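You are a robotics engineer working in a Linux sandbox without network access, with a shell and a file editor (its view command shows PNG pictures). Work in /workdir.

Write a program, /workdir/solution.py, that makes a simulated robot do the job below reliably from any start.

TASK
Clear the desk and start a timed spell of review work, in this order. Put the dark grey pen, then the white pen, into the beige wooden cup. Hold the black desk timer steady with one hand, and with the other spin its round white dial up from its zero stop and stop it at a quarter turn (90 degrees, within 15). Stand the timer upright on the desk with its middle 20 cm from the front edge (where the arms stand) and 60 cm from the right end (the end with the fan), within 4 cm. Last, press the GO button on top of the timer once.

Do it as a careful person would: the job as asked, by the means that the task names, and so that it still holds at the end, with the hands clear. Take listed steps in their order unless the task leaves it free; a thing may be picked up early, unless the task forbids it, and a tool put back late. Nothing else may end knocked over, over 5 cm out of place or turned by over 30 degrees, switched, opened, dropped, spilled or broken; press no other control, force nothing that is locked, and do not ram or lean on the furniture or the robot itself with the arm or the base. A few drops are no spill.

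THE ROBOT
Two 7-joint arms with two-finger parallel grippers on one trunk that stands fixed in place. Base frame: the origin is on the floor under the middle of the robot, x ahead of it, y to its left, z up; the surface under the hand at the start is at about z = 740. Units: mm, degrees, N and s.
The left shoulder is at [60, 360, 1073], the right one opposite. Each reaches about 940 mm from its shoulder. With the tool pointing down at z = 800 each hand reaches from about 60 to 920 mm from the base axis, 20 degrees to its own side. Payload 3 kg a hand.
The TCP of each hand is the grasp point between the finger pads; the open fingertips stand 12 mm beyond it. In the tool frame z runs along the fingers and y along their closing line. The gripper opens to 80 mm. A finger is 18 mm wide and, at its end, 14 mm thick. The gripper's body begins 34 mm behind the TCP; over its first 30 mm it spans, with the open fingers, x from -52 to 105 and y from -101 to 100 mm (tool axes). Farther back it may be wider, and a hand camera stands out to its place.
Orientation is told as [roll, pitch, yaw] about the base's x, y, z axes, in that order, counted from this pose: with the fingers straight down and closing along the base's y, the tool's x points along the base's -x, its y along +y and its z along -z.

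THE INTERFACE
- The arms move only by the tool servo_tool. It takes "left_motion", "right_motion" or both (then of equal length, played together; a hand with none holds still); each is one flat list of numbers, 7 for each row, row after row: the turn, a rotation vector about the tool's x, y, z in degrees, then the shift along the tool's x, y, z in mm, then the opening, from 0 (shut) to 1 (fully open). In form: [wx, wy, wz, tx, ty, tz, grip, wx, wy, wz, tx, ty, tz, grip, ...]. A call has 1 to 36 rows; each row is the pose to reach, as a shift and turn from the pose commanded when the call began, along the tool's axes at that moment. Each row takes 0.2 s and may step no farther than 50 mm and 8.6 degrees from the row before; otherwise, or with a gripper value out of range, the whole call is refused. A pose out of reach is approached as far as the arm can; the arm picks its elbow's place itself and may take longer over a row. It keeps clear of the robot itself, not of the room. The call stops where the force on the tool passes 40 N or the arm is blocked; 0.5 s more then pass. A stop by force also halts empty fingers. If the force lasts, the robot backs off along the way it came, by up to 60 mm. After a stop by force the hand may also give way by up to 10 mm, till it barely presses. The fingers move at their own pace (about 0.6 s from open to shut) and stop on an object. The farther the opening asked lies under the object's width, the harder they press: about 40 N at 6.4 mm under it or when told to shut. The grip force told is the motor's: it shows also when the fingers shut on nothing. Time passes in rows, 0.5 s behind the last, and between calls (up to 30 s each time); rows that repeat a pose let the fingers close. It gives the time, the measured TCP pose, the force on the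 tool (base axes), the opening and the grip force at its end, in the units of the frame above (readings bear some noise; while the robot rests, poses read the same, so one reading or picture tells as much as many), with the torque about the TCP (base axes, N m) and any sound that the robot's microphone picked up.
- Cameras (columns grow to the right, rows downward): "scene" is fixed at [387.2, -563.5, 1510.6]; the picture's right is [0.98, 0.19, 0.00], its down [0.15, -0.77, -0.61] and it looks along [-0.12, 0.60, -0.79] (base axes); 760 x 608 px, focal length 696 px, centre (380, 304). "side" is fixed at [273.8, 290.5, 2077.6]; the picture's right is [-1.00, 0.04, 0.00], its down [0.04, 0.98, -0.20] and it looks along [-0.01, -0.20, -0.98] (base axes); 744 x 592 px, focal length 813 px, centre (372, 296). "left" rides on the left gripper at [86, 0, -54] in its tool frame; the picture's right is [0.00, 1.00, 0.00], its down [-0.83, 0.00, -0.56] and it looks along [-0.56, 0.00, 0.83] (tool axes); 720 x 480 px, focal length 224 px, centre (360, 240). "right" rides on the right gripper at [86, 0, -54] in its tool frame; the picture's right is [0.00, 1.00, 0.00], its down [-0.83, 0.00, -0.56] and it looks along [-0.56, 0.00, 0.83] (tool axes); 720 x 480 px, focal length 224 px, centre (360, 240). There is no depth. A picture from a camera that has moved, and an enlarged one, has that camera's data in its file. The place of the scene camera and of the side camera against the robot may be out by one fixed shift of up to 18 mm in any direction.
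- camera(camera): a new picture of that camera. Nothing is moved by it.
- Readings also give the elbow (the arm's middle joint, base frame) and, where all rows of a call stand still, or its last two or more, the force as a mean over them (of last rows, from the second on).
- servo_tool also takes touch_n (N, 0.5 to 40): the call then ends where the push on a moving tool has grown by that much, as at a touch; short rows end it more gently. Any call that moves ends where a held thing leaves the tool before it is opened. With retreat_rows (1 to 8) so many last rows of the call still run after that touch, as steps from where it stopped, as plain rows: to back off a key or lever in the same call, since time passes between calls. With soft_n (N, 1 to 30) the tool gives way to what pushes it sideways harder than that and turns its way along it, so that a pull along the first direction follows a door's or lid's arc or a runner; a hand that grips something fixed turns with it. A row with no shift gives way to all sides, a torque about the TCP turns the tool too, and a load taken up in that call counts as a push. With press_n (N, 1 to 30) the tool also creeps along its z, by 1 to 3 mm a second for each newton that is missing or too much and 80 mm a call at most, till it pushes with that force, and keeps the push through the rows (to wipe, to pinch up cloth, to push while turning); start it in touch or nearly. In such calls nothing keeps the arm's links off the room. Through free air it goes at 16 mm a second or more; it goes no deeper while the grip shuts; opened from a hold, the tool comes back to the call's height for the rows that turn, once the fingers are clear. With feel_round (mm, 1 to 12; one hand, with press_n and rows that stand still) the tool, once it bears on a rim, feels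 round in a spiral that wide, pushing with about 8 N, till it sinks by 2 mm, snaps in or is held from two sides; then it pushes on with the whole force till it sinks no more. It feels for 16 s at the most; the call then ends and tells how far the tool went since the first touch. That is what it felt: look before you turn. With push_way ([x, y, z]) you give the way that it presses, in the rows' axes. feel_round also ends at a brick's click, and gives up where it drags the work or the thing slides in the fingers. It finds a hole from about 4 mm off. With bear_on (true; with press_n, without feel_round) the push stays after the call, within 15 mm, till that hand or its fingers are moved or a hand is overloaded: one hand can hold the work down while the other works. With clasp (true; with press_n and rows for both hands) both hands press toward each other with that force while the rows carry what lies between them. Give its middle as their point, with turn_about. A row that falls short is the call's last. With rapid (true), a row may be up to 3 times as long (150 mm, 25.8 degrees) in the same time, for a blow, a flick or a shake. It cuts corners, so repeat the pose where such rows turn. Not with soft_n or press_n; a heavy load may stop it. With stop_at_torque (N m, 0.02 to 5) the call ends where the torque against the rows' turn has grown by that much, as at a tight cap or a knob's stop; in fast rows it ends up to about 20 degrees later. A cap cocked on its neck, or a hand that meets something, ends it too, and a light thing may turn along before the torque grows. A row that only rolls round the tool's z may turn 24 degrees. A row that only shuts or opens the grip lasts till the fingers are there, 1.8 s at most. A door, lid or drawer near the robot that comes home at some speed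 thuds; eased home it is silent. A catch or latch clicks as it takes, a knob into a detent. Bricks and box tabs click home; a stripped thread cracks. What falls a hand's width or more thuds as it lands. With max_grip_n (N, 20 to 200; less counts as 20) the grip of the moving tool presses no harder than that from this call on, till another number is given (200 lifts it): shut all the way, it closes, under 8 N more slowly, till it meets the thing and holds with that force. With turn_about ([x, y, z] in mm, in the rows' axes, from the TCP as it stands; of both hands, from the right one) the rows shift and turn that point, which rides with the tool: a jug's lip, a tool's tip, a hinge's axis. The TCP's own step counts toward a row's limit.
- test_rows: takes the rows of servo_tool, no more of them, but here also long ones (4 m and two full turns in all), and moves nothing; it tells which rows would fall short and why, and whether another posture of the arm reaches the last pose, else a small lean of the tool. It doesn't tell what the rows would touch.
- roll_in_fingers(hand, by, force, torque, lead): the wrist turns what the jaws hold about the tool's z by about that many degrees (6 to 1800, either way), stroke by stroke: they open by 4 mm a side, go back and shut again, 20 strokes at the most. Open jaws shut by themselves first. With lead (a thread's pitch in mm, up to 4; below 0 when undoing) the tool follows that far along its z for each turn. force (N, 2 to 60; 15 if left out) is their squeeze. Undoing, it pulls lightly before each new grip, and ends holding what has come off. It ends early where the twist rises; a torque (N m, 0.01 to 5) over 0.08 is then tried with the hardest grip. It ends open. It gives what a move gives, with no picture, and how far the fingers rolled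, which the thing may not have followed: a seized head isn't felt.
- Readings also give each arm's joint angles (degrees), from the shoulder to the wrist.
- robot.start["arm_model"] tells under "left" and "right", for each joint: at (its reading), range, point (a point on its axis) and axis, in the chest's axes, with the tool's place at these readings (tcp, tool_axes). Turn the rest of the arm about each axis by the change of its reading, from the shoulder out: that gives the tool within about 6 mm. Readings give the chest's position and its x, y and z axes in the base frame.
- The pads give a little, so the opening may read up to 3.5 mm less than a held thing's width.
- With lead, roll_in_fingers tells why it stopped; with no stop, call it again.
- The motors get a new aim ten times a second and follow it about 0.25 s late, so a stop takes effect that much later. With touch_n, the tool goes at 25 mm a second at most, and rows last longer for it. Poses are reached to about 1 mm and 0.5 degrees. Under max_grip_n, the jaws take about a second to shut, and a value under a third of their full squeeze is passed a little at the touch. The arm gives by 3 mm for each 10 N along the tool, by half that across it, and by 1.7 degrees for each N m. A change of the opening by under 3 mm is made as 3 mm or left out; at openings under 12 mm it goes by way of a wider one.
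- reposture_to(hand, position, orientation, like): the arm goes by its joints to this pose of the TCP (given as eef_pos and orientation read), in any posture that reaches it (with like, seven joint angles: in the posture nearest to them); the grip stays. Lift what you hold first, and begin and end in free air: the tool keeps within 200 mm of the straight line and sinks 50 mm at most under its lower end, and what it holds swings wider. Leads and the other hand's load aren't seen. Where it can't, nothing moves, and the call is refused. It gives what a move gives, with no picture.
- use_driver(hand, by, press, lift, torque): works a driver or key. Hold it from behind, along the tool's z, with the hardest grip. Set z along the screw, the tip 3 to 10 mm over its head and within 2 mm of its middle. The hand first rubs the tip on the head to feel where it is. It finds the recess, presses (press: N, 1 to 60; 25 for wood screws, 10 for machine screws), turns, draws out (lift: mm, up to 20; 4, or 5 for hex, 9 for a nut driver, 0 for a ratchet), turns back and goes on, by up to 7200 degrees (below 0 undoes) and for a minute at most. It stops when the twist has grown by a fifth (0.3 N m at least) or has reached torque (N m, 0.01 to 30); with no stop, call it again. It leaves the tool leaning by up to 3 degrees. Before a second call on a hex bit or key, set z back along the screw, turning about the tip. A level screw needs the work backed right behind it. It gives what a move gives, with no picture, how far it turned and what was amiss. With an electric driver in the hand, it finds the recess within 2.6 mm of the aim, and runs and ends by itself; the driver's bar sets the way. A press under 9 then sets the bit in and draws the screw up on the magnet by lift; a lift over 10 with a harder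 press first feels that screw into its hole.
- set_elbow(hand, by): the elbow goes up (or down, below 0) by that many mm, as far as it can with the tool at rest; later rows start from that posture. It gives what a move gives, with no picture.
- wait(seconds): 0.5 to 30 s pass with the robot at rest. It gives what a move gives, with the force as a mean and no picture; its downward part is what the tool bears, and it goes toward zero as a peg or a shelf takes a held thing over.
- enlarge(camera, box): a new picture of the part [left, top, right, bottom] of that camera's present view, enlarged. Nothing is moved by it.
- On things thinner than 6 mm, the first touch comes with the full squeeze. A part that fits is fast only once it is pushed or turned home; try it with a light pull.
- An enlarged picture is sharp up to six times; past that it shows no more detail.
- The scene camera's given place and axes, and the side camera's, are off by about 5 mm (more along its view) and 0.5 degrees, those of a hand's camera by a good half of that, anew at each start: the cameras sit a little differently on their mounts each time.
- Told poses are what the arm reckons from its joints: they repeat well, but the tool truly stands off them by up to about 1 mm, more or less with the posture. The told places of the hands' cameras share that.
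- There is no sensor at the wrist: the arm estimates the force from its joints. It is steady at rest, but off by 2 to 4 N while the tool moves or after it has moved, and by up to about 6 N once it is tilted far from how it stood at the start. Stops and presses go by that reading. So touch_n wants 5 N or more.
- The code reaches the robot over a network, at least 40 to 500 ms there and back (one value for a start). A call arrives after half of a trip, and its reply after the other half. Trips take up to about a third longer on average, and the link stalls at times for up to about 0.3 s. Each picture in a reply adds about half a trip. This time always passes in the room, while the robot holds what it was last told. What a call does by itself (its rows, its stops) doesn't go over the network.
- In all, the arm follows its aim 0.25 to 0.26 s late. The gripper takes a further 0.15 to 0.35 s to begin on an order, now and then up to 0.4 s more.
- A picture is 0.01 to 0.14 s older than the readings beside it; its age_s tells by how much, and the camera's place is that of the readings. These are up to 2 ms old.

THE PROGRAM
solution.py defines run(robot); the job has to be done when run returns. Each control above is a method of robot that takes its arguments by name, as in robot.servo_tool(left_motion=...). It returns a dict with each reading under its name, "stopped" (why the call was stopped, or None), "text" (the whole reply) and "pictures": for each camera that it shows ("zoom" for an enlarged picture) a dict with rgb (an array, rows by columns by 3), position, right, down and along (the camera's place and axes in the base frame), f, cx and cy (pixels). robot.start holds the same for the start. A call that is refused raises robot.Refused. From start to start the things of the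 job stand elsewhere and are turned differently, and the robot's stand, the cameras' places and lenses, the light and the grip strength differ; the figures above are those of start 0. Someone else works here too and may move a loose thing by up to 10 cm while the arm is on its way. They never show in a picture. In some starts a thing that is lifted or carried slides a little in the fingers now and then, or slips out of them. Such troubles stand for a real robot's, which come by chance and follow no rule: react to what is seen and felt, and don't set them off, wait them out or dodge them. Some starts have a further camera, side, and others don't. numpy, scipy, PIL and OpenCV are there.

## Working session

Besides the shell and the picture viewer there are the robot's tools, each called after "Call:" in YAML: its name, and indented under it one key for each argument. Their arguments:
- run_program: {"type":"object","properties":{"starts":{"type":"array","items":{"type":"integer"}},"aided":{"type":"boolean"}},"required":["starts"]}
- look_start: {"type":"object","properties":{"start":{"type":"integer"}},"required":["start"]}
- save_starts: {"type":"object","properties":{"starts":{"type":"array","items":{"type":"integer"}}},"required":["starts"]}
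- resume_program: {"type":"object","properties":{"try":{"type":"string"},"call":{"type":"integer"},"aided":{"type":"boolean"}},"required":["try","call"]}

Start 0 reads:
clock: 0.0
left_eef_pos: [512.3, 205.1, 1082.3]
left_orientation: [0.0, 0.0, 0.0]
left_force: [0.0, 0.0, 0.0]
left_ft_torque: [0.0, 0.0, 0.0]
left_finger_gap: 80.0
left_finger_force: 0.0
left_joint angles: [11.2, -12.5, 7.3, 130.8, 1.8, 61.6, 17.5]
left_elbow: [68.8, 346.9, 1398.9]
right_eef_pos: [586.8, -220.3, 1062.5]
right_orientation: [0.0, 0.0, 0.0]
right_force: [0.0, 0.0, 0.0]
right_ft_torque: [0.0, 0.0, 0.0]
right_finger_gap: 80.0
right_finger_force: 0.1
right_joint angles: [10.5, 0.1, 4.4, 119.8, 0.0, 60.1, 14.9]
right_elbow: [139.9, -339.1, 1388.8]
chest position: [0.0, 0.0, 1073.1]
chest axes: [[1.0, -0.0002, 0.0], [0.0002, 1.0, 0.0], [0.0, 0.0, 1.0]]
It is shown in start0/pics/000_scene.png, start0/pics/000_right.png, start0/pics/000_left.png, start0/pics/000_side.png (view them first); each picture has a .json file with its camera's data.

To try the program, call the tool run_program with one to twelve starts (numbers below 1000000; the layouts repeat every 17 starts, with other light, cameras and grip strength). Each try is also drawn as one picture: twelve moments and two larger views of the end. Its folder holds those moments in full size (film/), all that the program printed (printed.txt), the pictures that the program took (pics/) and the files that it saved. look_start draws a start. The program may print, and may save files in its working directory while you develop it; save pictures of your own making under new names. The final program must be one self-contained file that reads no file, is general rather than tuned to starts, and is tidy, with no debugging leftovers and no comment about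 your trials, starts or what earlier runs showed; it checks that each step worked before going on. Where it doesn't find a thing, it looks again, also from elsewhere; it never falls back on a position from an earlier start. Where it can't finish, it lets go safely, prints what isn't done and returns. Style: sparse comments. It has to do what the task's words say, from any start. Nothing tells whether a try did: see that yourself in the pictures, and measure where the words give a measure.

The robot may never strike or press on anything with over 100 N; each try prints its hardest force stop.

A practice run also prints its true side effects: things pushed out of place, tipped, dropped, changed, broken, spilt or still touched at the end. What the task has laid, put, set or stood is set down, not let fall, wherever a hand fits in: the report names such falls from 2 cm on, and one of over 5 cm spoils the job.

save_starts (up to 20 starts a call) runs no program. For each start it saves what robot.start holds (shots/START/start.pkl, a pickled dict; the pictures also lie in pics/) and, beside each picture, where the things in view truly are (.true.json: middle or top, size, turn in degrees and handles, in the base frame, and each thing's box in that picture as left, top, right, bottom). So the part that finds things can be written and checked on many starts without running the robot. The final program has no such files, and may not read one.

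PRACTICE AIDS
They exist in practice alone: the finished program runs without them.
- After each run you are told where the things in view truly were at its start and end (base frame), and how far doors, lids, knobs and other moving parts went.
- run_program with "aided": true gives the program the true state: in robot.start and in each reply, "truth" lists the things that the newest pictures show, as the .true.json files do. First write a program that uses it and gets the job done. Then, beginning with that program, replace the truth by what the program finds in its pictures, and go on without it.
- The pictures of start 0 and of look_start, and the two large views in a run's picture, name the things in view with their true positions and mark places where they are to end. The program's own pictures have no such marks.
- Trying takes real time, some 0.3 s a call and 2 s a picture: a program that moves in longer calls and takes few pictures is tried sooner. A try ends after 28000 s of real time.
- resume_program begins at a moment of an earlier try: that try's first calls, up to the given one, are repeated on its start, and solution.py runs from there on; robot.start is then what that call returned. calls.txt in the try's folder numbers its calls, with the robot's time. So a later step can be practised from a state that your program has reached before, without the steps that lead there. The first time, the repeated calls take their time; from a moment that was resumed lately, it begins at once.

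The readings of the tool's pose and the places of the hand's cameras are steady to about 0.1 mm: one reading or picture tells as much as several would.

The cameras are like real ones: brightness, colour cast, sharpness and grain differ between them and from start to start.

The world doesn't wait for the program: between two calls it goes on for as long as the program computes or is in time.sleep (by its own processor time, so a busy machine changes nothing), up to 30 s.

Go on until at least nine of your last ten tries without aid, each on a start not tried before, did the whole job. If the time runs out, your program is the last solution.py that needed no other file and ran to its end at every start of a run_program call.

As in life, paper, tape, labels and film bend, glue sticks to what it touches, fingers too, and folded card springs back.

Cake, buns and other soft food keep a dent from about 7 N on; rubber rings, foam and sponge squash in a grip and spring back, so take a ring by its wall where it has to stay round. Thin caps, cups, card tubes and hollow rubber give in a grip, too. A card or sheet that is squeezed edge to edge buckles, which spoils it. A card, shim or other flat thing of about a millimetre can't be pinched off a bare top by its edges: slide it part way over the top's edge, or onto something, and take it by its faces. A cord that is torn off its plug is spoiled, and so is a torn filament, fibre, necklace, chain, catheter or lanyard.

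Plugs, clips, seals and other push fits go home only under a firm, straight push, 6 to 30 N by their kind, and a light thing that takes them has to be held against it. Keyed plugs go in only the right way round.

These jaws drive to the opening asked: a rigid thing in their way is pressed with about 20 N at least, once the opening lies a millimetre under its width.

```bash
cd /workdir && ls -laR . | head -50 && cat start0/pics/*.json && nproc && free -g && python3 -c "import numpy, scipy, cv2, PIL; print(numpy.__version__, scipy.__version__, cv2.__version__, PIL.__version__)"; python3 --version; pip list 2>/dev/null
```

```text
.:
total 16
drwxr-xr-x  4 agent agent 4096 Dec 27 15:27 .
drwxr-xr-x 22 root  root  4096 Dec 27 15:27 ..
drwxr-xr-x  2 agent agent 4096 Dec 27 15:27 pics
drwxr-xr-x  3 agent agent 4096 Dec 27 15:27 start0

./pics:
total 8
drwxr-xr-x 2 agent agent 4096 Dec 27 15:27 .
drwxr-xr-x 4 agent agent 4096 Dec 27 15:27 ..

./start0:
total 12
drwxr-xr-x 3 agent agent 4096 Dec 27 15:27 .
drwxr-xr-x 4 agent agent 4096 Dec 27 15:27 ..
drwxr-xr-x 2 agent agent 4096 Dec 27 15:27 pics

./start0/pics:
total 2136
drwxr-xr-x 2 agent agent   4096 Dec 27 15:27 .
drwxr-xr-x 3 agent agent   4096 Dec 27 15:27 ..
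-rw-r--r-- 1 agent agent    192 Jan  1  1970 000_left.json
-rw-r--r-- 1 agent agent 409988 Jan  1  1970 000_left.png
-rw-r--r-- 1 agent agent    194 Jan  1  1970 000_right.json
-rw-r--r-- 1 agent agent 504288 Jan  1  1970 000_right.png
-rw-r--r-- 1 agent agent    196 Jan  1  1970 000_scene.json
-rw-r--r-- 1 agent agent 577384 Jan  1  1970 000_scene.png
-rw-r--r-- 1 agent agent    195 Jan  1  1970 000_side.json
-rw-r--r-- 1 agent agent 660666 Jan  1  1970 000_side.png
{"position": [425.6, 204.0, 1136.5], "right": [-0.0008, 1.0, 0.0001], "down": [0.8276, 0.0006, 0.5615], "along": [0.5615, 0.0005, -0.8276], "f": 223.6, "cx": 360.0, "cy": 240.0, "age_s": 0.05}{"position": [501.5, -219.7, 1116.6], "right": [-0.0012, 1.0, 0.0006], "down": [0.8269, 0.0006, 0.5623], "along": [0.5623, 0.0012, -0.8269], "f": 223.6, "cx": 360.0, "cy": 240.0, "age_s": 0.056}{"position": [387.2, -563.5, 1510.6], "right": [0.9811, 0.1935, 0.0], "down": [0.1529, -0.7749, -0.6133], "along": [-0.1187, 0.6017, -0.7899], "f": 695.9, "cx": 380.0, "cy": 304.0, "age_s": 0.025}{"position": [273.8, 290.5, 2077.6], "right": [-0.9991, 0.0414, 0.0], "down": [0.0406, 0.9799, -0.1951], "along": [-0.0081, -0.195, -0.9808], "f": 813.3, "cx": 372.0, "cy": 296.0, "age_s": 0.023}2
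               total        used        free      shared  buff/cache   available
Mem:               3           0           3           0           0           3
Swap:              0           0           0
2.3.5 1.16.1 4.12.0 12.3.0
Python 3.13.15
```

View /workdir/start0/pics/000_scene.png

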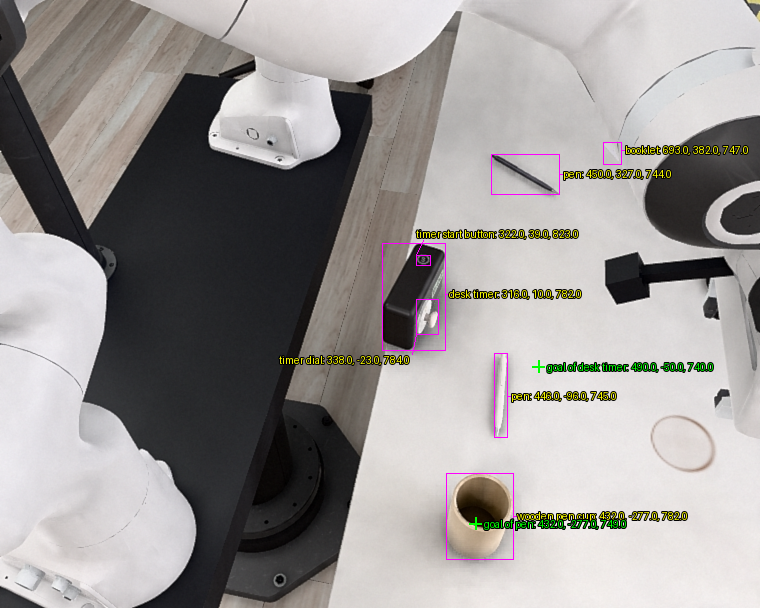

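View /workdir/start0/pics/000_side.png

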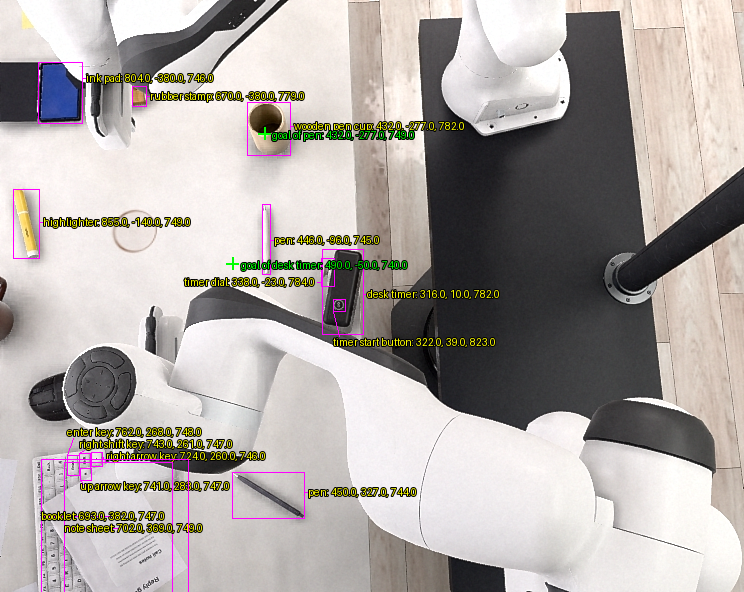

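View /workdir/start0/pics/000_left.png

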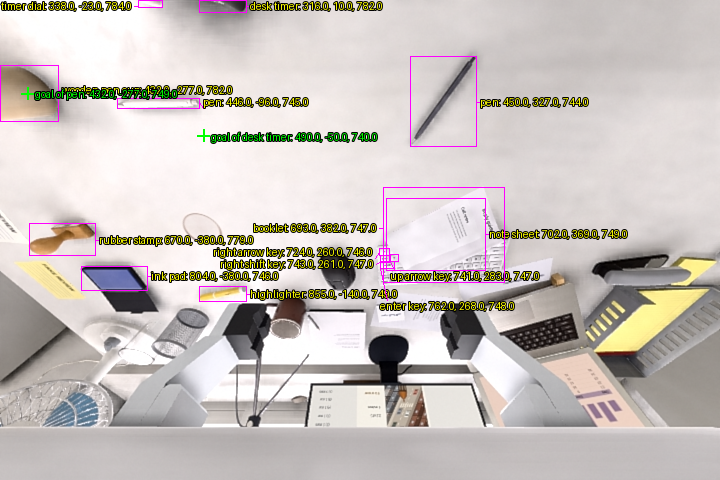

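View /workdir/start0/pics/000_right.png

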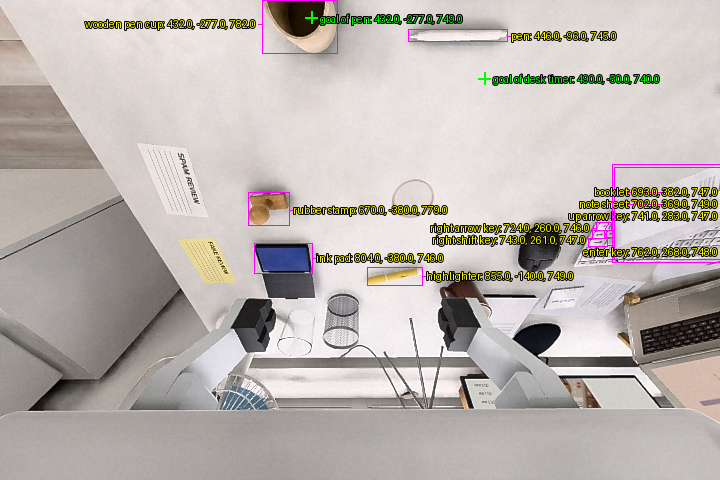

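Call:
save_starts:
  starts: [0,1,2,3,4,5,6,7,8,9,10,11,12,13,14,15,16]

```text
shots/0: start.pkl, pics/000_scene.true.json, pics/000_right.true.json, pics/000_left.true.json, pics/000_side.true.json
shots/1: start.pkl, pics/000_scene.true.json, pics/000_right.true.json, pics/000_left.true.json, pics/000_side.true.json
shots/2: start.pkl, pics/000_scene.true.json, pics/000_right.true.json, pics/000_left.true.json, pics/000_side.true.json
shots/3: start.pkl, pics/000_scene.true.json, pics/000_right.true.json, pics/000_left.true.json, pics/000_side.true.json
shots/4: start.pkl, pics/000_scene.true.json, pics/000_right.true.json, pics/000_left.true.json, pics/000_side.true.json
shots/5: start.pkl, pics/000_scene.true.json, pics/000_right.true.json, pics/000_left.true.json, pics/000_side.true.json
shots/6: start.pkl, pics/000_scene.true.json, pics/000_right.true.json, pics/000_left.true.json, pics/000_side.true.json
shots/7: start.pkl, pics/000_scene.true.json, pics/000_right.true.json, pics/000_left.true.json, pics/000_side.true.json
shots/8: start.pkl, pics/000_scene.true.json, pics/000_right.true.json, pics/000_left.true.json, pics/000_side.true.json
shots/9: start.pkl, pics/000_scene.true.json, pics/000_right.true.json, pics/000_left.true.json, pics/000_side.true.json
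shots/10: start.pkl, pics/000_scene.true.json, pics/000_right.true.json, pics/000_left.true.json, pics/000_side.true.json
shots/11: start.pkl, pics/000_scene.true.json, pics/000_right.true.json, pics/000_left.true.json, pics/000_side.true.json
shots/12: start.pkl, pics/000_scene.true.json, pics/000_right.true.json, pics/000_left.true.json, pics/000_side.true.json
shots/13: start.pkl, pics/000_scene.true.json, pics/000_right.true.json, pics/000_left.true.json, pics/000_side.true.json
shots/14: start.pkl, pics/000_scene.true.json, pics/000_right.true.json, pics/000_left.true.json, pics/000_side.true.json
shots/15: start.pkl, pics/000_scene.true.json, pics/000_right.true.json, pics/000_left.true.json, pics/000_side.true.json
shots/16: start.pkl, pics/000_scene.true.json, pics/000_right.true.json, pics/000_left.true.json, pics/000_side.true.json
```

```bash
cd /workdir && ls -R shots/0 shots/1 && cat shots/0/pics/000_scene.true.json && echo && cat shots/0/pics/000_side.true.json && python3 -c "
import pickle
d=pickle.load(open('shots/0/start.pkl','rb'))
for k,v in d.items():
    if k=='pictures':
        for c,p in v.items():
            print(c,{a:(b if a!='rgb' else b.shape) for a,b in p.items()})
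    else: print(k,':',v)
"
```

```text
shots/0:
pics
start.pkl

shots/0/pics:
000_left.json
000_left.png
000_left.true.json
000_right.json
000_right.png
000_right.true.json
000_scene.json
000_scene.png
000_scene.true.json
000_side.json
000_side.png
000_side.true.json

shots/1:
pics
start.pkl

shots/1/pics:
000_left.json
000_left.png
000_left.true.json
000_right.json
000_right.png
000_right.true.json
000_scene.json
000_scene.png
000_scene.true.json
000_side.json
000_side.png
000_side.true.json
{"time_s": 0.0, "things": [{"name": "pen", "centre": [450.0, 327.0, 744.0], "size": [135.0, 8.0, 9.0], "yaw": 147.0, "tilt": 0, "foot_top_z": [740.0, 749.0], "box": [491, 154, 559, 194]}, {"name": "wooden pen cup", "centre": [432.0, -277.0, 782.0], "size": [62.0, 62.0, 85.0], "yaw": 150.0, "tilt": 0, "foot_top_z": [740.0, 825.0], "box": [446, 473, 513, 559]}, {"name": "pen", "centre": [446.0, -96.0, 745.0], "size": [122.0, 10.0, 10.0], "yaw": 91.0, "tilt": 0, "foot_top_z": [740.0, 750.0], "box": [494, 353, 507, 437]}, {"name": "desk timer", "centre": [316.0, 10.0, 782.0], "size": [125.0, 45.0, 83.0], "yaw": 78.0, "tilt": 0, "foot_top_z": [740.0, 823.0], "box": [382, 243, 445, 350]}, {"name": "timer dial", "centre": [338.0, -23.0, 784.0], "handles": [[347.0, -26.0, 784.0]], "moves": "turns", "axis": [-0.98, 0.21, 0.0], "pivot": [333.0, -22.0, 784.0], "now": 0.0, "shut_open": [0.0, 300.0], "box": [416, 299, 438, 334]}, {"name": "desk front strip", "top": [420.0, 250.0, 740.0], "size": [1200.0, 240.0], "yaw": -90.0}, {"name": "timer start button", "centre": [322.0, 39.0, 823.0], "handles": [[322.0, 39.0, 825.0]], "moves": "slides", "axis": [0.0, 0.0, -1.0], "now": -0.0, "shut_open": [0.0, 2.0], "box": [416, 255, 430, 265]}, {"name": "rubber stamp", "centre": [670.0, -380.0, 779.0], "size":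 [62.0, 32.0, 78.0], "yaw": -85.0, "tilt": 0, "foot_top_z": [740.0, 818.0], "handles": [[670.0, -380.0, 801.0]]}, {"name": "right arrow key", "centre": [724.0, 260.0, 746.0], "handles": [[724.0, 260.0, 747.0]], "moves": "slides", "axis": [0.05, 0.01, -1.0], "now": -0.0, "shut_open": [0.0, 1.0]}, {"name": "right shift key", "centre": [743.0, 261.0, 747.0], "handles": [[743.0, 261.0, 748.0]], "moves": "slides", "axis": [0.05, 0.01, -1.0], "now": -0.0, "shut_open": [0.0, 1.0]}, {"name": "up arrow key", "centre": [741.0, 283.0, 747.0], "handles": [[741.0, 283.0, 748.0]], "moves": "slides", "axis": [0.05, 0.01, -1.0], "now": -0.0, "shut_open": [0.0, 1.0]}, {"name": "ink pad", "centre": [804.0, -380.0, 746.0], "size": [110.0, 72.0, 12.0], "yaw": -90.0, "tilt": 0, "foot_top_z": [740.0, 752.0]}, {"name": "note sheet", "centre": [702.0, 369.0, 749.0], "corners": [[803.0, 326.0, 752.0], [719.0, 477.0, 752.0], [602.0, 411.0, 741.0], [685.0, 261.0, 743.0]], "top_z": 754.0, "own_corners": [[685.0, 261.0, 743.0], [803.0, 326.0, 752.0], [719.0, 477.0, 752.0], [602.0, 411.0, 741.0]], "lies_open": 1.0}, {"name": "highlighter", "centre": [855.0, -140.0, 749.0], "size": [122.0, 17.0, 17.0], "yaw": -75.0, "tilt": 0, "foot_top_z": [740.0, 757.0]}, {"name": "booklet", "centre": [693.0, 382.0, 747.0], "corners": [[806.0, 328.0, 752.0], [695.0, 507.0, 747.0], [578.0, 434.0, 740.0], [689.0, 256.0, 743.0]], "top_z": 759.0, "own_corners": [[689.0, 256.0, 743.0], [696.0, 260.0, 745.0], [584.0, 438.0, 740.0], [578.0, 434.0, 740.0]], "lies_open": 0.52, "box": [603, 142, 621, 164]}, {"name": "enter key", "centre": [762.0, 268.0, 748.0], "handles": [[762.0, 268.0, 749.0]], "moves": "slides", "axis": [0.05, 0.01, -1.0], "now": -0.0, "shut_open": [0.0, 1.0]}]}
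{"time_s": 0.0, "things": [{"name": "pen", "centre": [450.0, 327.0, 744.0], "size": [135.0, 8.0, 9.0], "yaw": 147.0, "tilt": 0, "foot_top_z": [740.0, 749.0], "box": [232, 472, 304, 518]}, {"name": "wooden pen cup", "centre": [432.0, -277.0, 782.0], "size": [62.0, 62.0, 85.0], "yaw": 150.0, "tilt": 0, "foot_top_z": [740.0, 825.0], "box": [247, 102, 290, 155]}, {"name": "pen", "centre": [446.0, -96.0, 745.0], "size": [122.0, 10.0, 10.0], "yaw": 91.0, "tilt": 0, "foot_top_z": [740.0, 750.0], "box": [262, 204, 270, 274]}, {"name": "desk timer", "centre": [316.0, 10.0, 782.0], "size": [125.0, 45.0, 83.0], "yaw": 78.0, "tilt": 0, "foot_top_z": [740.0, 823.0], "box": [322, 249, 363, 334]}, {"name": "timer dial", "centre": [338.0, -23.0, 784.0], "handles": [[347.0, -26.0, 784.0]], "moves": "turns", "axis": [-0.98, 0.21, 0.0], "pivot": [333.0, -22.0, 784.0], "now": 0.0, "shut_open": [0.0, 300.0], "box": [321, 258, 334, 286]}, {"name": "desk front strip", "top": [420.0, 250.0, 740.0], "size": [1200.0, 240.0], "yaw": -90.0}, {"name": "timer start button", "centre": [322.0, 39.0, 823.0], "handles": [[322.0, 39.0, 825.0]], "moves": "slides", "axis": [0.0, 0.0, -1.0], "now": -0.0, "shut_open": [0.0, 2.0], "box": [333, 299, 345, 311]}, {"name": "rubber stamp", "centre": [670.0, -380.0, 779.0], "size": [62.0, 32.0, 78.0], "yaw": -85.0, "tilt": 0, "foot_top_z": [740.0, 818.0], "handles": [[670.0, -380.0, 801.0]], "box": [132, 86, 146, 106]}, {"name": "right arrow key", "centre": [724.0, 260.0, 746.0], "handles": [[724.0, 260.0, 747.0]], "moves": "slides", "axis": [0.05, 0.01, -1.0], "now": -0.0, "shut_open": [0.0, 1.0], "box": [91, 452, 102, 466]}, {"name": "right shift key", "centre": [743.0, 261.0, 747.0], "handles": [[743.0, 261.0, 748.0]], "moves": "slides", "axis": [0.05, 0.01, -1.0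], "now": -0.0, "shut_open": [0.0, 1.0], "box": [79, 453, 90, 468]}, {"name": "up arrow key", "centre": [741.0, 283.0, 747.0], "handles": [[741.0, 283.0, 748.0]], "moves": "slides", "axis": [0.05, 0.01, -1.0], "now": -0.0, "shut_open": [0.0, 1.0], "box": [80, 468, 91, 480]}, {"name": "ink pad", "centre": [804.0, -380.0, 746.0], "size": [110.0, 72.0, 12.0], "yaw": -90.0, "tilt": 0, "foot_top_z": [740.0, 752.0], "box": [38, 62, 82, 123]}, {"name": "note sheet", "centre": [702.0, 369.0, 749.0], "corners": [[803.0, 326.0, 752.0], [719.0, 477.0, 752.0], [602.0, 411.0, 741.0], [685.0, 261.0, 743.0]], "top_z": 754.0, "own_corners": [[685.0, 261.0, 743.0], [803.0, 326.0, 752.0], [719.0, 477.0, 752.0], [602.0, 411.0, 741.0]], "lies_open": 1.0, "box": [64, 462, 172, 592]}, {"name": "highlighter", "centre": [855.0, -140.0, 749.0], "size": [122.0, 17.0, 17.0], "yaw": -75.0, "tilt": 0, "foot_top_z": [740.0, 757.0], "box": [13, 189, 39, 258]}, {"name": "booklet", "centre": [693.0, 382.0, 747.0], "corners": [[806.0, 328.0, 752.0], [695.0, 507.0, 747.0], [578.0, 434.0, 740.0], [689.0, 256.0, 743.0]], "top_z": 759.0, "own_corners": [[689.0, 256.0, 743.0], [696.0, 260.0, 745.0], [584.0, 438.0, 740.0], [578.0, 434.0, 740.0]], "lies_open": 0.52, "box": [41, 459, 188, 592]}, {"name": "enter key", "centre": [762.0, 268.0, 748.0], "handles": [[762.0, 268.0, 749.0]], "moves": "slides", "axis": [0.05, 0.01, -1.0], "now": -0.0, "shut_open": [0.0, 1.0], "box": [67, 455, 79, 475]}]}stopped : None
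text : clock: 0.0
left_eef_pos: [512.3, 205.1, 1082.3]
left_orientation: [0.0, 0.0, 0.0]
left_force: [0.0, 0.0, 0.0]
left_ft_torque: [0.0, 0.0, 0.0]
left_finger_gap: 80.0
left_finger_force: 0.0
left_joint angles: [11.2, -12.5, 7.3, 130.8, 1.8, 61.6, 17.5]
left_elbow: [68.8, 346.9, 1398.9]
right_eef_pos: [586.8, -220.3, 1062.5]
right_orientation: [0.0, 0.0, 0.0]
right_force: [0.0, 0.0, 0.0]
right_ft_torque: [0.0, 0.0, 0.0]
right_finger_gap: 80.0
right_finger_force: 0.1
right_joint angles: [10.5, 0.1, 4.4, 119.8, 0.0, 60.1, 14.9]
right_elbow: [139.9, -339.1, 1388.8]
chest position: [0.0, 0.0, 1073.1]
chest axes: [[1.0, -0.0002, 0.0], [0.0002, 1.0, 0.0], [0.0, 0.0, 1.0]]
clock : 0.0
left_eef_pos : [512.3, 205.1, 1082.3]
left_orientation : [0.0, 0.0, 0.0]
left_force : [0.0, 0.0, 0.0]
left_ft_torque : [0.0, 0.0, 0.0]
left_finger_gap : 80.0
left_finger_force : 0.0
left_joint angles : [11.2, -12.5, 7.3, 130.8, 1.8, 61.6, 17.5]
left_elbow : [68.8, 346.9, 1398.9]
right_eef_pos : [586.8, -220.3, 1062.5]
right_orientation : [0.0, 0.0, 0.0]
right_force : [0.0, 0.0, 0.0]
right_ft_torque : [0.0, 0.0, 0.0]
right_finger_gap : 80.0
right_finger_force : 0.1
right_joint angles : [10.5, 0.1, 4.4, 119.8, 0.0, 60.1, 14.9]
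right_elbow : [139.9, -339.1, 1388.8]
chest position : [0.0, 0.0, 1073.1]
chest axes : [[1.0, -0.0002, 0.0], [0.0002, 1.0, 0.0], [0.0, 0.0, 1.0]]
scene {'position': array([ 387.2, -563.5, 1510.6]), 'right': array([0.9811, 0.1935, 0.    ]), 'down': array([ 0.1529, -0.7749, -0.6133]), 'along': array([-0.1187,  0.6017, -0.7899]), 'f': 695.9, 'cx': 380.0, 'cy': 304.0, 'age_s': 0.025, 'rgb': (608, 760, 3)}
right {'position': array([ 501.5, -219.7, 1116.6]), 'right': array([-1.2e-03,  1.0e+00,  6.0e-04]), 'down': array([8.269e-01, 6.000e-04, 5.623e-01]), 'along': array([ 0.5623,  0.0012, -0.8269]), 'f': 223.6, 'cx': 360.0, 'cy': 240.0, 'age_s': 0.056, 'rgb': (480, 720, 3)}
left {'position': array([ 425.6,  204. , 1136.5]), 'right': array([-8.e-04,  1.e+00,  1.e-04]), 'down': array([8.276e-01, 6.000e-04, 5.615e-01]), 'along': array([ 5.615e-01,  5.000e-04, -8.276e-01]), 'f': 223.6, 'cx': 360.0, 'cy': 240.0, 'age_s': 0.05, 'rgb': (480, 720, 3)}
side {'position': array([ 273.8,  290.5, 2077.6]), 'right': array([-0.9991,  0.0414,  0.    ]), 'down': array([ 0.0406,  0.9799, -0.1951]), 'along': array([-0.0081, -0.195 , -0.9808]), 'f': 813.3, 'cx': 372.0, 'cy': 296.0, 'age_s': 0.023, 'rgb': (592, 744, 3)}
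arm_model : {'left': {'at': [11.18, -12.47, 7.32, 130.75, 1.8, 61.63, 17.45], 'range': [[-164.0, 164.0], [-99.0, 99.0], [-164.0, 164.0], [6.0, 174.0], [-164.0, 164.0], [-33.0, 179.0], [-209.0, 119.0]], 'point': [[60.0, 360.0, 0.0], [60.0, 360.0, 0.0], [-6.9, 373.2, 308.5], [69.4, 347.4, 326.2], [428.3, 231.7, 216.3], [428.3, 231.7, 216.3], [512.2, 205.3, 109.3]], 'axis': [[0.0, 0.0, -1.0], [0.1939, 0.981, 0.0], [0.2118, -0.0419, -0.9764], [0.3144, 0.9489, 0.0275], [-0.8393, 0.2643, 0.4751], [0.3003, 0.9539, -0.0002], [0.0001, 0.0002, 1.0]], 'slides': [False, False, False, False, False, False, False], 'tcp': [512.2, 205.2, 9.3], 'tool_axes': [[-1.0, 0.0004, 0.0001], [0.0004, 1.0, -0.0002], [-0.0001, -0.0002, -1.0]]}, 'right': {'at': [10.53, 0.09, 4.35, 119.76, 0.0, 60.11, 14.88], 'range': [[-164.0, 164.0], [-99.0, 99.0], [-164.0, 164.0], [6.0, 174.0], [-164.0, 164.0], [-33.0, 179.0], [-209.0, 119.0]], 'point': [[60.0, -360.0, 0.0], [60.0, -360.0, 0.0], [60.5, -359.9, 316.0], [140.2, -338.7, 315.9], [501.8, -242.6, 196.3], [501.8, -242.6, 196.3], [586.9, -220.0, 89.4]], 'axis': [[0.0, 0.0, 1.0], [-0.1828, 0.9831, 0.0], [0.0016, 0.0003, 1.0], [-0.2569, 0.9664, 0.0001], [0.8382, 0.2229, -0.4977], [-0.2569, 0.9664, 0.0001], [0.0006, 0.0002, -1.0]], 'slides': [False, False, False, False, False, False, False], 'tcp': [587.0, -219.9, -10.6], 'tool_axes': [[-1.0, -0.0002, -0.0006], [-0.0002, 1.0, 0.0002], [0.0006, 0.0002, -1.0]]}}
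```

```bash
cd /workdir && cat > summ.py <<'E'
import json,pickle,glob,sys
for s in map(int,sys.argv[1:]):
    d=pickle.load(open(f'shots/{s}/start.pkl','rb'))
    th={}
    for f in glob.glob(f'shots/{s}/pics/*.true.json'):
        for t in json.load(open(f))['things']:
            th[(t['name'],str(t.get('centre',t.get('top'))))]=t
    print('== start',s,list(d['pictures']),'L',d['left_eef_pos'],d['left_orientation'],'R',d['right_eef_pos'],d['right_orientation'],'chest',d['chest position'],d['chest axes'][0])
    print('   scene',d['pictures']['scene']['position'],d['pictures']['scene']['along'],d['pictures']['scene']['f'],d['pictures']['left']['f'])
    for (n,_),t in sorted(th.items()):
        if n in('pen','wooden pen cup','desk timer','desk front strip') : print('   ',n,t.get('centre',t.get('top')),t['size'],t['yaw'],t.get('foot_top_z'))
        elif n.startswith('timer'): print('   ',n,t['centre'],t['handles'],t['axis'],t.get('pivot'),t['now'])
    print('   other:',[(n,t.get('centre',t.get('top'))[:2]) for (n,_),t in sorted(th.items()) if not (n in('pen','wooden pen cup','desk timer','desk front strip') or n.startswith('timer') or 'key' in n)])
E
python3 summ.py $(seq 0 16)
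```

```text
== start 0 ['scene', 'right', 'left', 'side'] L [512.3, 205.1, 1082.3] [0.0, 0.0, 0.0] R [586.8, -220.3, 1062.5] [0.0, 0.0, 0.0] chest [0.0, 0.0, 1073.1] [1.0, -0.0002, 0.0]
   scene [ 387.2 -563.5 1510.6] [-0.1187  0.6017 -0.7899] 695.9 223.6
    desk front strip [420.0, 250.0, 740.0] [1200.0, 240.0] -90.0 None
    desk timer [316.0, 10.0, 782.0] [125.0, 45.0, 83.0] 78.0 [740.0, 823.0]
    pen [446.0, -96.0, 745.0] [122.0, 10.0, 10.0] 91.0 [740.0, 750.0]
    pen [450.0, 327.0, 744.0] [135.0, 8.0, 9.0] 147.0 [740.0, 749.0]
    timer dial [338.0, -23.0, 784.0] [[347.0, -26.0, 784.0]] [-0.98, 0.21, 0.0] [333.0, -22.0, 784.0] 0.0
    timer start button [322.0, 39.0, 823.0] [[322.0, 39.0, 825.0]] [0.0, 0.0, -1.0] None -0.0
    wooden pen cup [432.0, -277.0, 782.0] [62.0, 62.0, 85.0] 150.0 [740.0, 825.0]
   other: [('booklet', [693.0, 382.0]), ('highlighter', [855.0, -140.0]), ('ink pad', [804.0, -380.0]), ('note sheet', [702.0, 369.0]), ('rubber stamp', [670.0, -380.0])]
== start 1 ['scene', 'right', 'left', 'side'] L [629.2, 264.3, 1098.8] [0.0, 0.0, 0.0] R [631.3, -249.5, 1077.6] [0.0, 0.0, 0.0] chest [0.0, 0.0, 1073.1] [1.0, -0.0002, 0.0]
   scene [ 381.6 -574.4 1517.5] [ 0.0754  0.5895 -0.8043] 835.2 223.6
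    desk front strip [470.0, 300.0, 740.0] [1200.0, 240.0] -90.0 None
    desk timer [584.0, 52.0, 782.0] [125.0, 45.0, 83.0] -64.0 [740.0, 823.0]
    pen [472.0, 347.0, 744.0] [135.0, 8.0, 9.0] -150.0 [740.0, 749.0]
    pen [502.0, -64.0, 745.0] [122.0, 10.0, 10.0] 162.0 [740.0, 750.0]
    timer dial [547.0, 65.0, 784.0] [[537.0, 60.0, 784.0]] [0.9, 0.44, 0.0] [551.0, 67.0, 784.0] 0.0
    timer start button [597.0, 25.0, 823.0] [[597.0, 25.0, 825.0]] [0.0, 0.0, -1.0] None -0.0
    wooden pen cup [502.0, -301.0, 782.0] [62.0, 62.0, 85.0] 169.0 [740.0, 825.0]
   other: [('computer mouse', [825.0, 206.0]), ('left mouse button', [855.0, 210.0]), ('note sheet', [752.0, 419.0]), ('rubber stamp', [720.0, -330.0])]
== start 2 ['scene', 'right', 'left', 'side'] L [461.9, 266.2, 1071.1] [-0.2, 0.0, 0.3] R [478.6, -211.5, 1088.3] [0.0, 0.1, 0.0] chest [-0.0, -0.2, 1073.0] [1.0, -0.0002, 0.0]
   scene [ 968.2  222.3 1318. ] [-0.7734 -0.2904 -0.5635] 749.2 223.6
    desk front strip [370.0, 250.0, 740.0] [1200.0, 240.0] -90.0 None
    desk timer [379.0, 95.0, 782.0] [125.0, 45.0, 83.0] 104.0 [740.0, 823.0]
    pen [339.0, -224.0, 745.0] [122.0, 10.0, 10.0] 27.0 [740.0, 750.0]
    pen [417.0, 186.0, 744.0] [135.0, 8.0, 9.0] -4.0 [740.0, 749.0]
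    timer dial [413.0, 75.0, 784.0] [[423.0, 77.0, 784.0]] [-0.97, -0.25, 0.0] [408.0, 74.0, 784.0] 0.0
    timer start button [372.0, 124.0, 823.0] [[372.0, 124.0, 825.0]] [0.0, 0.0, -1.0] None -0.0
    wooden pen cup [379.0, -327.0, 782.0] [62.0, 62.0, 85.0] 125.0 [740.0, 825.0]
   other: [('booklet', [643.0, 382.0]), ('note sheet', [652.0, 369.0]), ('rubber stamp', [620.0, -380.0])]
== start 3 ['scene', 'right', 'left', 'side'] L [622.5, 244.9, 1086.6] [-0.1, 0.0, 0.0] R [558.2, -193.1, 1048.4] [0.0, 0.1, 0.0] chest [0.1, 0.0, 1073.0] [1.0, -0.0002, 0.0]
   scene [1063.1  314.3 1921.1] [-0.58   -0.1903 -0.792 ] 835.2 223.6
    desk timer [476.0, 54.0, 782.0] [125.0, 45.0, 83.0] 67.0 [740.0, 823.0]
    pen [333.0, -154.0, 745.0] [122.0, 10.0, 10.0] -123.0 [740.0, 750.0]
    pen [364.0, 432.0, 744.0] [135.0, 8.0, 9.0] 96.0 [740.0, 749.0]
    timer dial [491.0, 17.0, 784.0] [[500.0, 13.0, 784.0]] [-0.92, 0.39, 0.0] [486.0, 19.0, 784.0] 0.0
    timer start button [488.0, 82.0, 823.0] [[488.0, 82.0, 825.0]] [0.0, 0.0, -1.0] None -0.0
    wooden pen cup [517.0, -235.0, 782.0] [62.0, 62.0, 85.0] -148.0 [740.0, 825.0]
   other: [('booklet', [693.0, 382.0]), ('note sheet', [702.0, 369.0]), ('rubber stamp', [670.0, -380.0])]
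== start 4 ['scene', 'right', 'left', 'side'] L [598.3, 210.7, 1048.8] [0.0, 0.0, 0.0] R [530.2, -222.3, 1118.6] [0.0, -0.1, 0.0] chest [0.0, 0.0, 1072.8] [1.0, -0.0002, 0.0]
   scene [ 243.6  714.5 1499.5] [ 0.1462 -0.6423 -0.7524] 662.7 223.6
    desk front strip [420.0, 200.0, 740.0] [1200.0, 240.0] -90.0 None
    desk timer [540.0, -24.0, 782.0] [125.0, 45.0, 83.0] -107.0 [740.0, 823.0]
    pen [384.0, -97.0, 745.0] [122.0, 10.0, 10.0] 148.0 [740.0, 750.0]
    pen [401.0, 390.0, 744.0] [135.0, 8.0, 9.0] 96.0 [740.0, 749.0]
    timer dial [522.0, 11.0, 784.0] [[512.0, 14.0, 784.0]] [0.95, -0.3, 0.0] [526.0, 9.0, 784.0] 0.0
    timer start button [531.0, -53.0, 823.0] [[531.0, -53.0, 825.0]] [0.0, 0.0, -1.0] None -0.0
    wooden pen cup [468.0, -346.0, 782.0] [62.0, 62.0, 85.0] -132.0 [740.0, 825.0]
   other: [('booklet', [693.0, 332.0]), ('mouse back button', [766.0, 129.0]), ('mouse forward button', [781.0, 132.0]), ('note sheet', [702.0, 319.0])]
== start 5 ['scene', 'right', 'left', 'side'] L [602.7, 246.0, 1117.8] [0.0, 0.0, -0.1] R [617.6, -186.9, 1073.8] [0.0, 0.0, 0.0] chest [0.0, 0.1, 1073.0] [1.0, -0.0002, 0.0]
   scene [ 368.2 -641.1 1453.5] [ 0.0453  0.7279 -0.6842] 723.8 223.6
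    desk front strip [420.0, 250.0, 740.0] [1200.0, 240.0] -90.0 None
    desk timer [509.0, 81.0, 782.0] [125.0, 45.0, 83.0] -43.0 [740.0, 823.0]
    pen [385.0, 31.0, 745.0] [122.0, 10.0, 10.0] -139.0 [740.0, 750.0]
    pen [547.0, 253.0, 744.0] [135.0, 8.0, 9.0] 109.0 [740.0, 749.0]
    timer dial [469.0, 79.0, 784.0] [[463.0, 72.0, 784.0]] [0.68, 0.73, 0.0] [473.0, 83.0, 784.0] 0.0
    timer start button [531.0, 61.0, 823.0] [[531.0, 61.0, 825.0]] [0.0, 0.0, -1.0] None -0.0
    wooden pen cup [446.0, -281.0, 782.0] [62.0, 62.0, 85.0] -171.0 [740.0, 825.0]
   other: [('booklet', [693.0, 382.0]), ('highlighter', [855.0, -140.0]), ('note sheet', [702.0, 369.0]), ('rubber stamp', [670.0, -380.0])]
== start 6 ['scene', 'right', 'left', 'side'] L [518.8, 87.6, 1141.7] [-0.1, -0.1, 0.0] R [430.7, -327.2, 1069.4] [0.0, 0.0, 0.0] chest [-0.0, 0.1, 1073.0] [1.0, -0.0002, 0.0]
   scene [ 803.1  277.7 1558.8] [-0.5141 -0.3335 -0.7902] 755.9 223.6
    desk front strip [420.0, 250.0, 740.0] [1200.0, 240.0] -90.0 None
    desk timer [519.0, -61.0, 782.0] [125.0, 45.0, 83.0] 83.0 [740.0, 823.0]
    pen [337.0, -337.0, 745.0] [122.0, 10.0, 10.0] -52.0 [740.0, 750.0]
    pen [406.0, 200.0, 744.0] [135.0, 8.0, 9.0] 152.0 [740.0, 749.0]
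    timer dial [544.0, -92.0, 784.0] [[554.0, -93.0, 784.0]] [-0.99, 0.12, 0.0] [539.0, -92.0, 784.0] 0.0
    timer start button [522.0, -31.0, 823.0] [[522.0, -31.0, 825.0]] [0.0, 0.0, -1.0] None -0.0
    wooden pen cup [458.0, -176.0, 782.0] [62.0, 62.0, 85.0] -90.0 [740.0, 825.0]
   other: [('index card', [640.0, -540.0]), ('rubber stamp', [670.0, -380.0])]
== start 7 ['scene', 'right', 'left', 'side'] L [408.3, 42.2, 1086.2] [0.0, 0.0, -0.1] R [528.6, -391.1, 1120.7] [0.0, 0.0, 0.0] chest [0.0, 0.2, 1073.0] [1.0, 0.0, 0.0]
   scene [ 143.9 -721.9 1415.2] [ 0.3241  0.7156 -0.6188] 714.9 223.6
    desk front strip [420.0, 250.0, 740.0] [1200.0, 240.0] -90.0 None
    desk timer [515.0, -76.0, 782.0] [125.0, 45.0, 83.0] -20.0 [740.0, 823.0]
    pen [383.0, -307.0, 745.0] [122.0, 10.0, 10.0] -94.0 [740.0, 750.0]
    pen [428.0, 318.0, 744.0] [135.0, 8.0, 9.0] 88.0 [740.0, 749.0]
    timer dial [479.0, -93.0, 784.0] [[476.0, -103.0, 784.0]] [0.34, 0.94, 0.0] [481.0, -88.0, 784.0] 0.0
    timer start button [543.0, -86.0, 823.0] [[543.0, -86.0, 825.0]] [0.0, 0.0, -1.0] None -0.0
    wooden pen cup [538.0, -280.0, 782.0] [62.0, 62.0, 85.0] -3.0 [740.0, 825.0]
   other: [('index card', [640.0, -540.0]), ('rubber stamp', [670.0, -380.0])]
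== start 8 ['scene', 'right', 'left', 'side'] L [407.1, 51.8, 1054.2] [0.1, 0.0, 0.0] R [463.4, -342.1, 1113.3] [0.0, 0.1, -0.1] chest [0.2, 0.1, 1073.1] [1.0, 0.0, 0.0]
   scene [ 852.   -97.3 1592.4] [-0.6066  0.086  -0.7904] 625.5 223.6
    desk front strip [370.0, 250.0, 740.0] [1200.0, 240.0] -90.0 None
    desk timer [375.0, -127.0, 782.0] [125.0, 45.0, 83.0] 80.0 [740.0, 823.0]
    pen [349.0, 25.0, 745.0] [122.0, 10.0, 10.0] 100.0 [740.0, 750.0]
    pen [418.0, 339.0, 744.0] [135.0, 8.0, 9.0] -170.0 [740.0, 749.0]
    timer dial [398.0, -159.0, 784.0] [[408.0, -161.0, 784.0]] [-0.99, 0.17, 0.0] [393.0, -158.0, 784.0] 0.0
    timer start button [380.0, -97.0, 823.0] [[380.0, -97.0, 825.0]] [0.0, 0.0, -1.0] None -0.0
    wooden pen cup [429.0, -288.0, 782.0] [62.0, 62.0, 85.0] -165.0 [740.0, 825.0]
   other: [('index card', [590.0, -540.0]), ('rubber stamp', [620.0, -380.0])]
== start 9 ['scene', 'right', 'left', 'side'] L [382.7, 496.8, 1144.1] [0.0, 0.0, 0.0] R [409.5, 38.8, 1085.5] [0.1, -0.1, -0.1] chest [0.1, 0.1, 1073.1] [1.0, -0.0002, 0.0]
   scene [  98.2  847.9 1365. ] [ 0.2678 -0.7908 -0.5504] 800.2 223.6
    desk front strip [420.0, 250.0, 740.0] [1200.0, 240.0] -90.0 None
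    desk timer [438.0, 319.0, 782.0] [125.0, 45.0, 83.0] -129.0 [740.0, 823.0]
    pen [342.0, -226.0, 745.0] [122.0, 10.0, 10.0] -121.0 [740.0, 750.0]
    pen [408.0, 218.0, 744.0] [135.0, 8.0, 9.0] 13.0 [740.0, 749.0]
    timer dial [434.0, 358.0, 784.0] [[426.0, 365.0, 784.0]] [0.78, -0.63, 0.0] [438.0, 355.0, 784.0] 0.0
    timer start button [419.0, 296.0, 823.0] [[419.0, 296.0, 825.0]] [0.0, 0.0, -1.0] None -0.0
    wooden pen cup [363.0, -58.0, 782.0] [62.0, 62.0, 85.0] 114.0 [740.0, 825.0]
   other: []
== start 10 ['scene', 'right', 'left', 'side'] L [519.5, 254.7, 1081.9] [0.0, 0.0, 0.0] R [614.2, -207.2, 1112.9] [0.0, 0.1, 0.0] chest [-0.1, -0.0, 1073.0] [1.0, -0.0002, 0.0]
   scene [ 899.4  173.5 1662.8] [-0.5701 -0.0849 -0.8172] 605.0 223.6
    desk front strip [420.0, 250.0, 740.0] [1200.0, 240.0] -90.0 None
    desk timer [544.0, 12.0, 782.0] [125.0, 45.0, 83.0] -173.0 [740.0, 823.0]
    pen [399.0, 495.0, 744.0] [135.0, 8.0, 9.0] 14.0 [740.0, 749.0]
    pen [424.0, -272.0, 745.0] [122.0, 10.0, 10.0] 116.0 [740.0, 750.0]
    timer dial [568.0, 43.0, 784.0] [[567.0, 53.0, 784.0]] [0.12, -0.99, 0.0] [569.0, 38.0, 784.0] 0.0
    timer start button [514.0, 8.0, 823.0] [[514.0, 8.0, 825.0]] [0.0, 0.0, -1.0] None -0.0
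    wooden pen cup [348.0, -134.0, 782.0] [62.0, 62.0, 85.0] 43.0 [740.0, 825.0]
   other: [('booklet', [693.0, 382.0]), ('mouse back button', [766.0, 179.0]), ('note sheet', [702.0, 369.0]), ('rubber stamp', [670.0, -380.0])]
== start 11 ['scene', 'right', 'left', 'side'] L [552.6, 305.3, 1064.4] [-0.1, 0.1, 0.0] R [648.6, -150.3, 1078.9] [-0.1, 0.0, 0.0] chest [0.0, -0.1, 1072.9] [1.0, -0.0002, 0.0]
   scene [1088.2 -214.  1339.2] [-0.8358  0.2586 -0.4843] 662.0 223.6
    desk front strip [370.0, 250.0, 740.0] [1200.0, 240.0] -90.0 None
    desk timer [423.0, 127.0, 782.0] [125.0, 45.0, 83.0] 64.0 [740.0, 823.0]
    pen [325.0, -96.0, 745.0] [122.0, 10.0, 10.0] -78.0 [740.0, 750.0]
    pen [401.0, 333.0, 744.0] [135.0, 8.0, 9.0] -133.0 [740.0, 749.0]
    timer dial [436.0, 89.0, 784.0] [[445.0, 85.0, 784.0]] [-0.9, 0.44, 0.0] [431.0, 92.0, 784.0] 0.0
    timer start button [436.0, 154.0, 823.0] [[436.0, 154.0, 825.0]] [0.0, 0.0, -1.0] None -0.0
    wooden pen cup [357.0, -344.0, 782.0] [62.0, 62.0, 85.0] -119.0 [740.0, 825.0]
   other: [('booklet', [643.0, 382.0]), ('note sheet', [652.0, 369.0])]
== start 12 ['scene', 'right', 'left', 'side'] L [420.6, 307.3, 1091.7] [0.0, 0.0, -0.1] R [589.1, -145.4, 1040.9] [0.1, -0.1, -0.1] chest [-0.0, -0.0, 1073.0] [1.0, -0.0002, 0.0]
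   scene [ 908.4  329.5 1521. ] [-0.6283 -0.2507 -0.7364] 654.0 223.6
    desk front strip [420.0, 300.0, 740.0] [1200.0, 240.0] -90.0 None
    desk timer [487.0, 207.0, 782.0] [125.0, 45.0, 83.0] 54.0 [740.0, 823.0]
    pen [324.0, -32.0, 745.0] [122.0, 10.0, 10.0] -68.0 [740.0, 750.0]
    pen [413.0, 458.0, 744.0] [135.0, 8.0, 9.0] -176.0 [740.0, 749.0]
    timer dial [493.0, 168.0, 784.0] [[501.0, 162.0, 784.0]] [-0.81, 0.59, 0.0] [489.0, 171.0, 784.0] 0.0
    timer start button [505.0, 231.0, 823.0] [[505.0, 231.0, 825.0]] [0.0, 0.0, -1.0] None -0.0
    wooden pen cup [522.0, -168.0, 782.0] [62.0, 62.0, 85.0] 90.0 [740.0, 825.0]
   other: [('highlighter', [855.0, -90.0]), ('ink pad', [804.0, -330.0]), ('ink pad lid', [879.0, -330.0]), ('rubber stamp', [670.0, -330.0])]
== start 13 ['scene', 'right', 'left', 'side'] L [424.2, 299.7, 1124.7] [0.0, -0.1, 0.0] R [642.7, -232.2, 1110.3] [0.0, 0.0, 0.0] chest [-0.2, 0.2, 1073.1] [1.0, -0.0002, 0.0]
   scene [  72.1  790.5 1391.3] [ 0.3857 -0.7476 -0.5406] 710.7 223.6
    desk front strip [470.0, 300.0, 740.0] [1200.0, 240.0] -90.0 None
    desk timer [576.0, 47.0, 782.0] [125.0, 45.0, 83.0] -109.0 [740.0, 823.0]
    pen [405.0, 27.0, 745.0] [122.0, 10.0, 10.0] 22.0 [740.0, 750.0]
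    pen [536.0, 389.0, 744.0] [135.0, 8.0, 9.0] -74.0 [740.0, 749.0]
    timer dial [559.0, 82.0, 784.0] [[549.0, 86.0, 784.0]] [0.95, -0.33, 0.0] [563.0, 81.0, 784.0] 0.0
    timer start button [566.0, 19.0, 823.0] [[566.0, 19.0, 825.0]] [0.0, 0.0, -1.0] None -0.0
    wooden pen cup [400.0, -156.0, 782.0] [62.0, 62.0, 85.0] 7.0 [740.0, 825.0]
   other: [('ink pad', [854.0, -330.0]), ('rubber stamp', [720.0, -330.0])]
== start 14 ['scene', 'right', 'left', 'side'] L [451.3, 371.4, 1120.0] [0.0, -0.1, 0.1] R [605.1, 13.5, 1066.7] [0.0, 0.0, 0.0] chest [-0.0, -0.2, 1073.0] [1.0, 0.0, 0.0]
   scene [ 313.9 -867.9 1521.6] [ 0.0554  0.8375 -0.5437] 835.2 223.6
    desk front strip [370.0, 300.0, 740.0] [1200.0, 240.0] -90.0 None
    desk timer [439.0, 232.0, 782.0] [125.0, 45.0, 83.0] -64.0 [740.0, 823.0]
    pen [376.0, 4.0, 745.0] [122.0, 10.0, 10.0] -28.0 [740.0, 750.0]
    pen [460.0, 408.0, 744.0] [135.0, 8.0, 9.0] 172.0 [740.0, 749.0]
    timer dial [401.0, 245.0, 784.0] [[392.0, 240.0, 784.0]] [0.9, 0.44, 0.0] [406.0, 247.0, 784.0] 0.0
    timer start button [452.0, 205.0, 823.0] [[452.0, 205.0, 825.0]] [0.0, 0.0, -1.0] None -0.0
    wooden pen cup [281.0, -118.0, 782.0] [62.0, 62.0, 85.0] -47.0 [740.0, 825.0]
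   other: [('booklet', [643.0, 432.0]), ('computer mouse', [725.0, 206.0]), ('highlighter', [805.0, -90.0]), ('left mouse button', [755.0, 210.0]), ('mug', [849.0, 60.0]), ('note sheet', [652.0, 419.0]), ('right mouse button', [760.0, 189.0]), ('scroll wheel', [763.0, 198.0])]
== start 15 ['scene', 'right', 'left', 'side'] L [674.8, 163.5, 1135.6] [0.1, 0.1, 0.0] R [543.2, -245.5, 1102.3] [0.0, 0.0, 0.0] chest [0.0, 0.0, 1072.9] [1.0, 0.0, 0.0]
   scene [  99.6 -606.1 1496.5] [ 0.3499  0.6446 -0.6798] 835.2 223.6
    desk front strip [470.0, 300.0, 740.0] [1200.0, 240.0] -90.0 None
    desk timer [497.0, -47.0, 782.0] [125.0, 45.0, 83.0] -53.0 [740.0, 823.0]
    pen [433.0, 192.0, 744.0] [135.0, 8.0, 9.0] 141.0 [740.0, 749.0]
    pen [591.0, 23.0, 745.0] [122.0, 10.0, 10.0] -75.0 [740.0, 750.0]
    timer dial [458.0, -41.0, 784.0] [[450.0, -48.0, 784.0]] [0.8, 0.6, 0.0] [462.0, -38.0, 784.0] 0.0
    timer start button [515.0, -71.0, 823.0] [[515.0, -71.0, 825.0]] [0.0, 0.0, -1.0] None -0.0
    wooden pen cup [520.0, -307.0, 782.0] [62.0, 62.0, 85.0] 102.0 [740.0, 825.0]
   other: [('computer mouse', [825.0, 206.0]), ('left mouse button', [855.0, 210.0]), ('right mouse button', [860.0, 189.0]), ('rubber stamp', [720.0, -330.0])]
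== start 16 ['scene', 'right', 'left', 'side'] L [634.0, 249.2, 1136.5] [0.1, 0.0, 0.0] R [601.4, -247.5, 1091.5] [0.0, 0.0, 0.0] chest [-0.1, -0.2, 1072.9] [1.0, -0.0002, 0.0]
   scene [ 876.4  360.8 1674.1] [-0.5234 -0.3023 -0.7967] 635.3 223.6
    desk front strip [470.0, 250.0, 740.0] [1200.0, 240.0] -90.0 None
    desk timer [541.0, 1.0, 782.0] [125.0, 45.0, 83.0] 56.0 [740.0, 823.0]
    pen [388.0, 433.0, 744.0] [135.0, 8.0, 9.0] 110.0 [740.0, 749.0]
    pen [505.0, -318.0, 745.0] [122.0, 10.0, 10.0] -44.0 [740.0, 750.0]
    timer dial [548.0, -38.0, 784.0] [[557.0, -44.0, 784.0]] [-0.83, 0.56, 0.0] [544.0, -35.0, 784.0] 0.0
    timer start button [558.0, 26.0, 823.0] [[558.0, 26.0, 825.0]] [0.0, 0.0, -1.0] None -0.0
    wooden pen cup [381.0, -61.0, 782.0] [62.0, 62.0, 85.0] -23.0 [740.0, 825.0]
   other: [('booklet', [743.0, 382.0]), ('note sheet', [752.0, 369.0]), ('rubber stamp', [720.0, -380.0])]
```

```bash
cd /workdir && mkdir -p v && cat > mont.py <<'E'
import sys,pickle,numpy as np,cv2
def mont(ims,cols,path,scale=1.0):
    ims=[cv2.resize(i,None,fx=scale,fy=scale,interpolation=cv2.INTER_AREA) if scale!=1 else i for i in ims]
    h=max(i.shape[0] for i in ims);w=max(i.shape[1] for i in ims)
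    rows=(len(ims)+cols-1)//cols
    o=np.zeros((rows*h,cols*w,3),np.uint8)
    for k,i in enumerate(ims):
        o[k//cols*h:k//cols*h+i.shape[0],k%cols*w:k%cols*w+i.shape[1]]=i
    cv2.imwrite(path,o[...,::-1])
if __name__=='__main__':
    cam=sys.argv[1]
    ims=[]
    for s in sys.argv[3:]:
        d=pickle.load(open(f'shots/{s}/start.pkl','rb'))
        im=d['pictures'][cam]['rgb'].copy()
        cv2.putText(im,s,(10,40),0,1.3,(255,0,0),3)
        ims.append(im)
    mont(ims,3,sys.argv[2],0.7)
E
python3 mont.py scene v/m1.png 1 2 3 4 5 6 7 8 9
```

```text
(no output)
```

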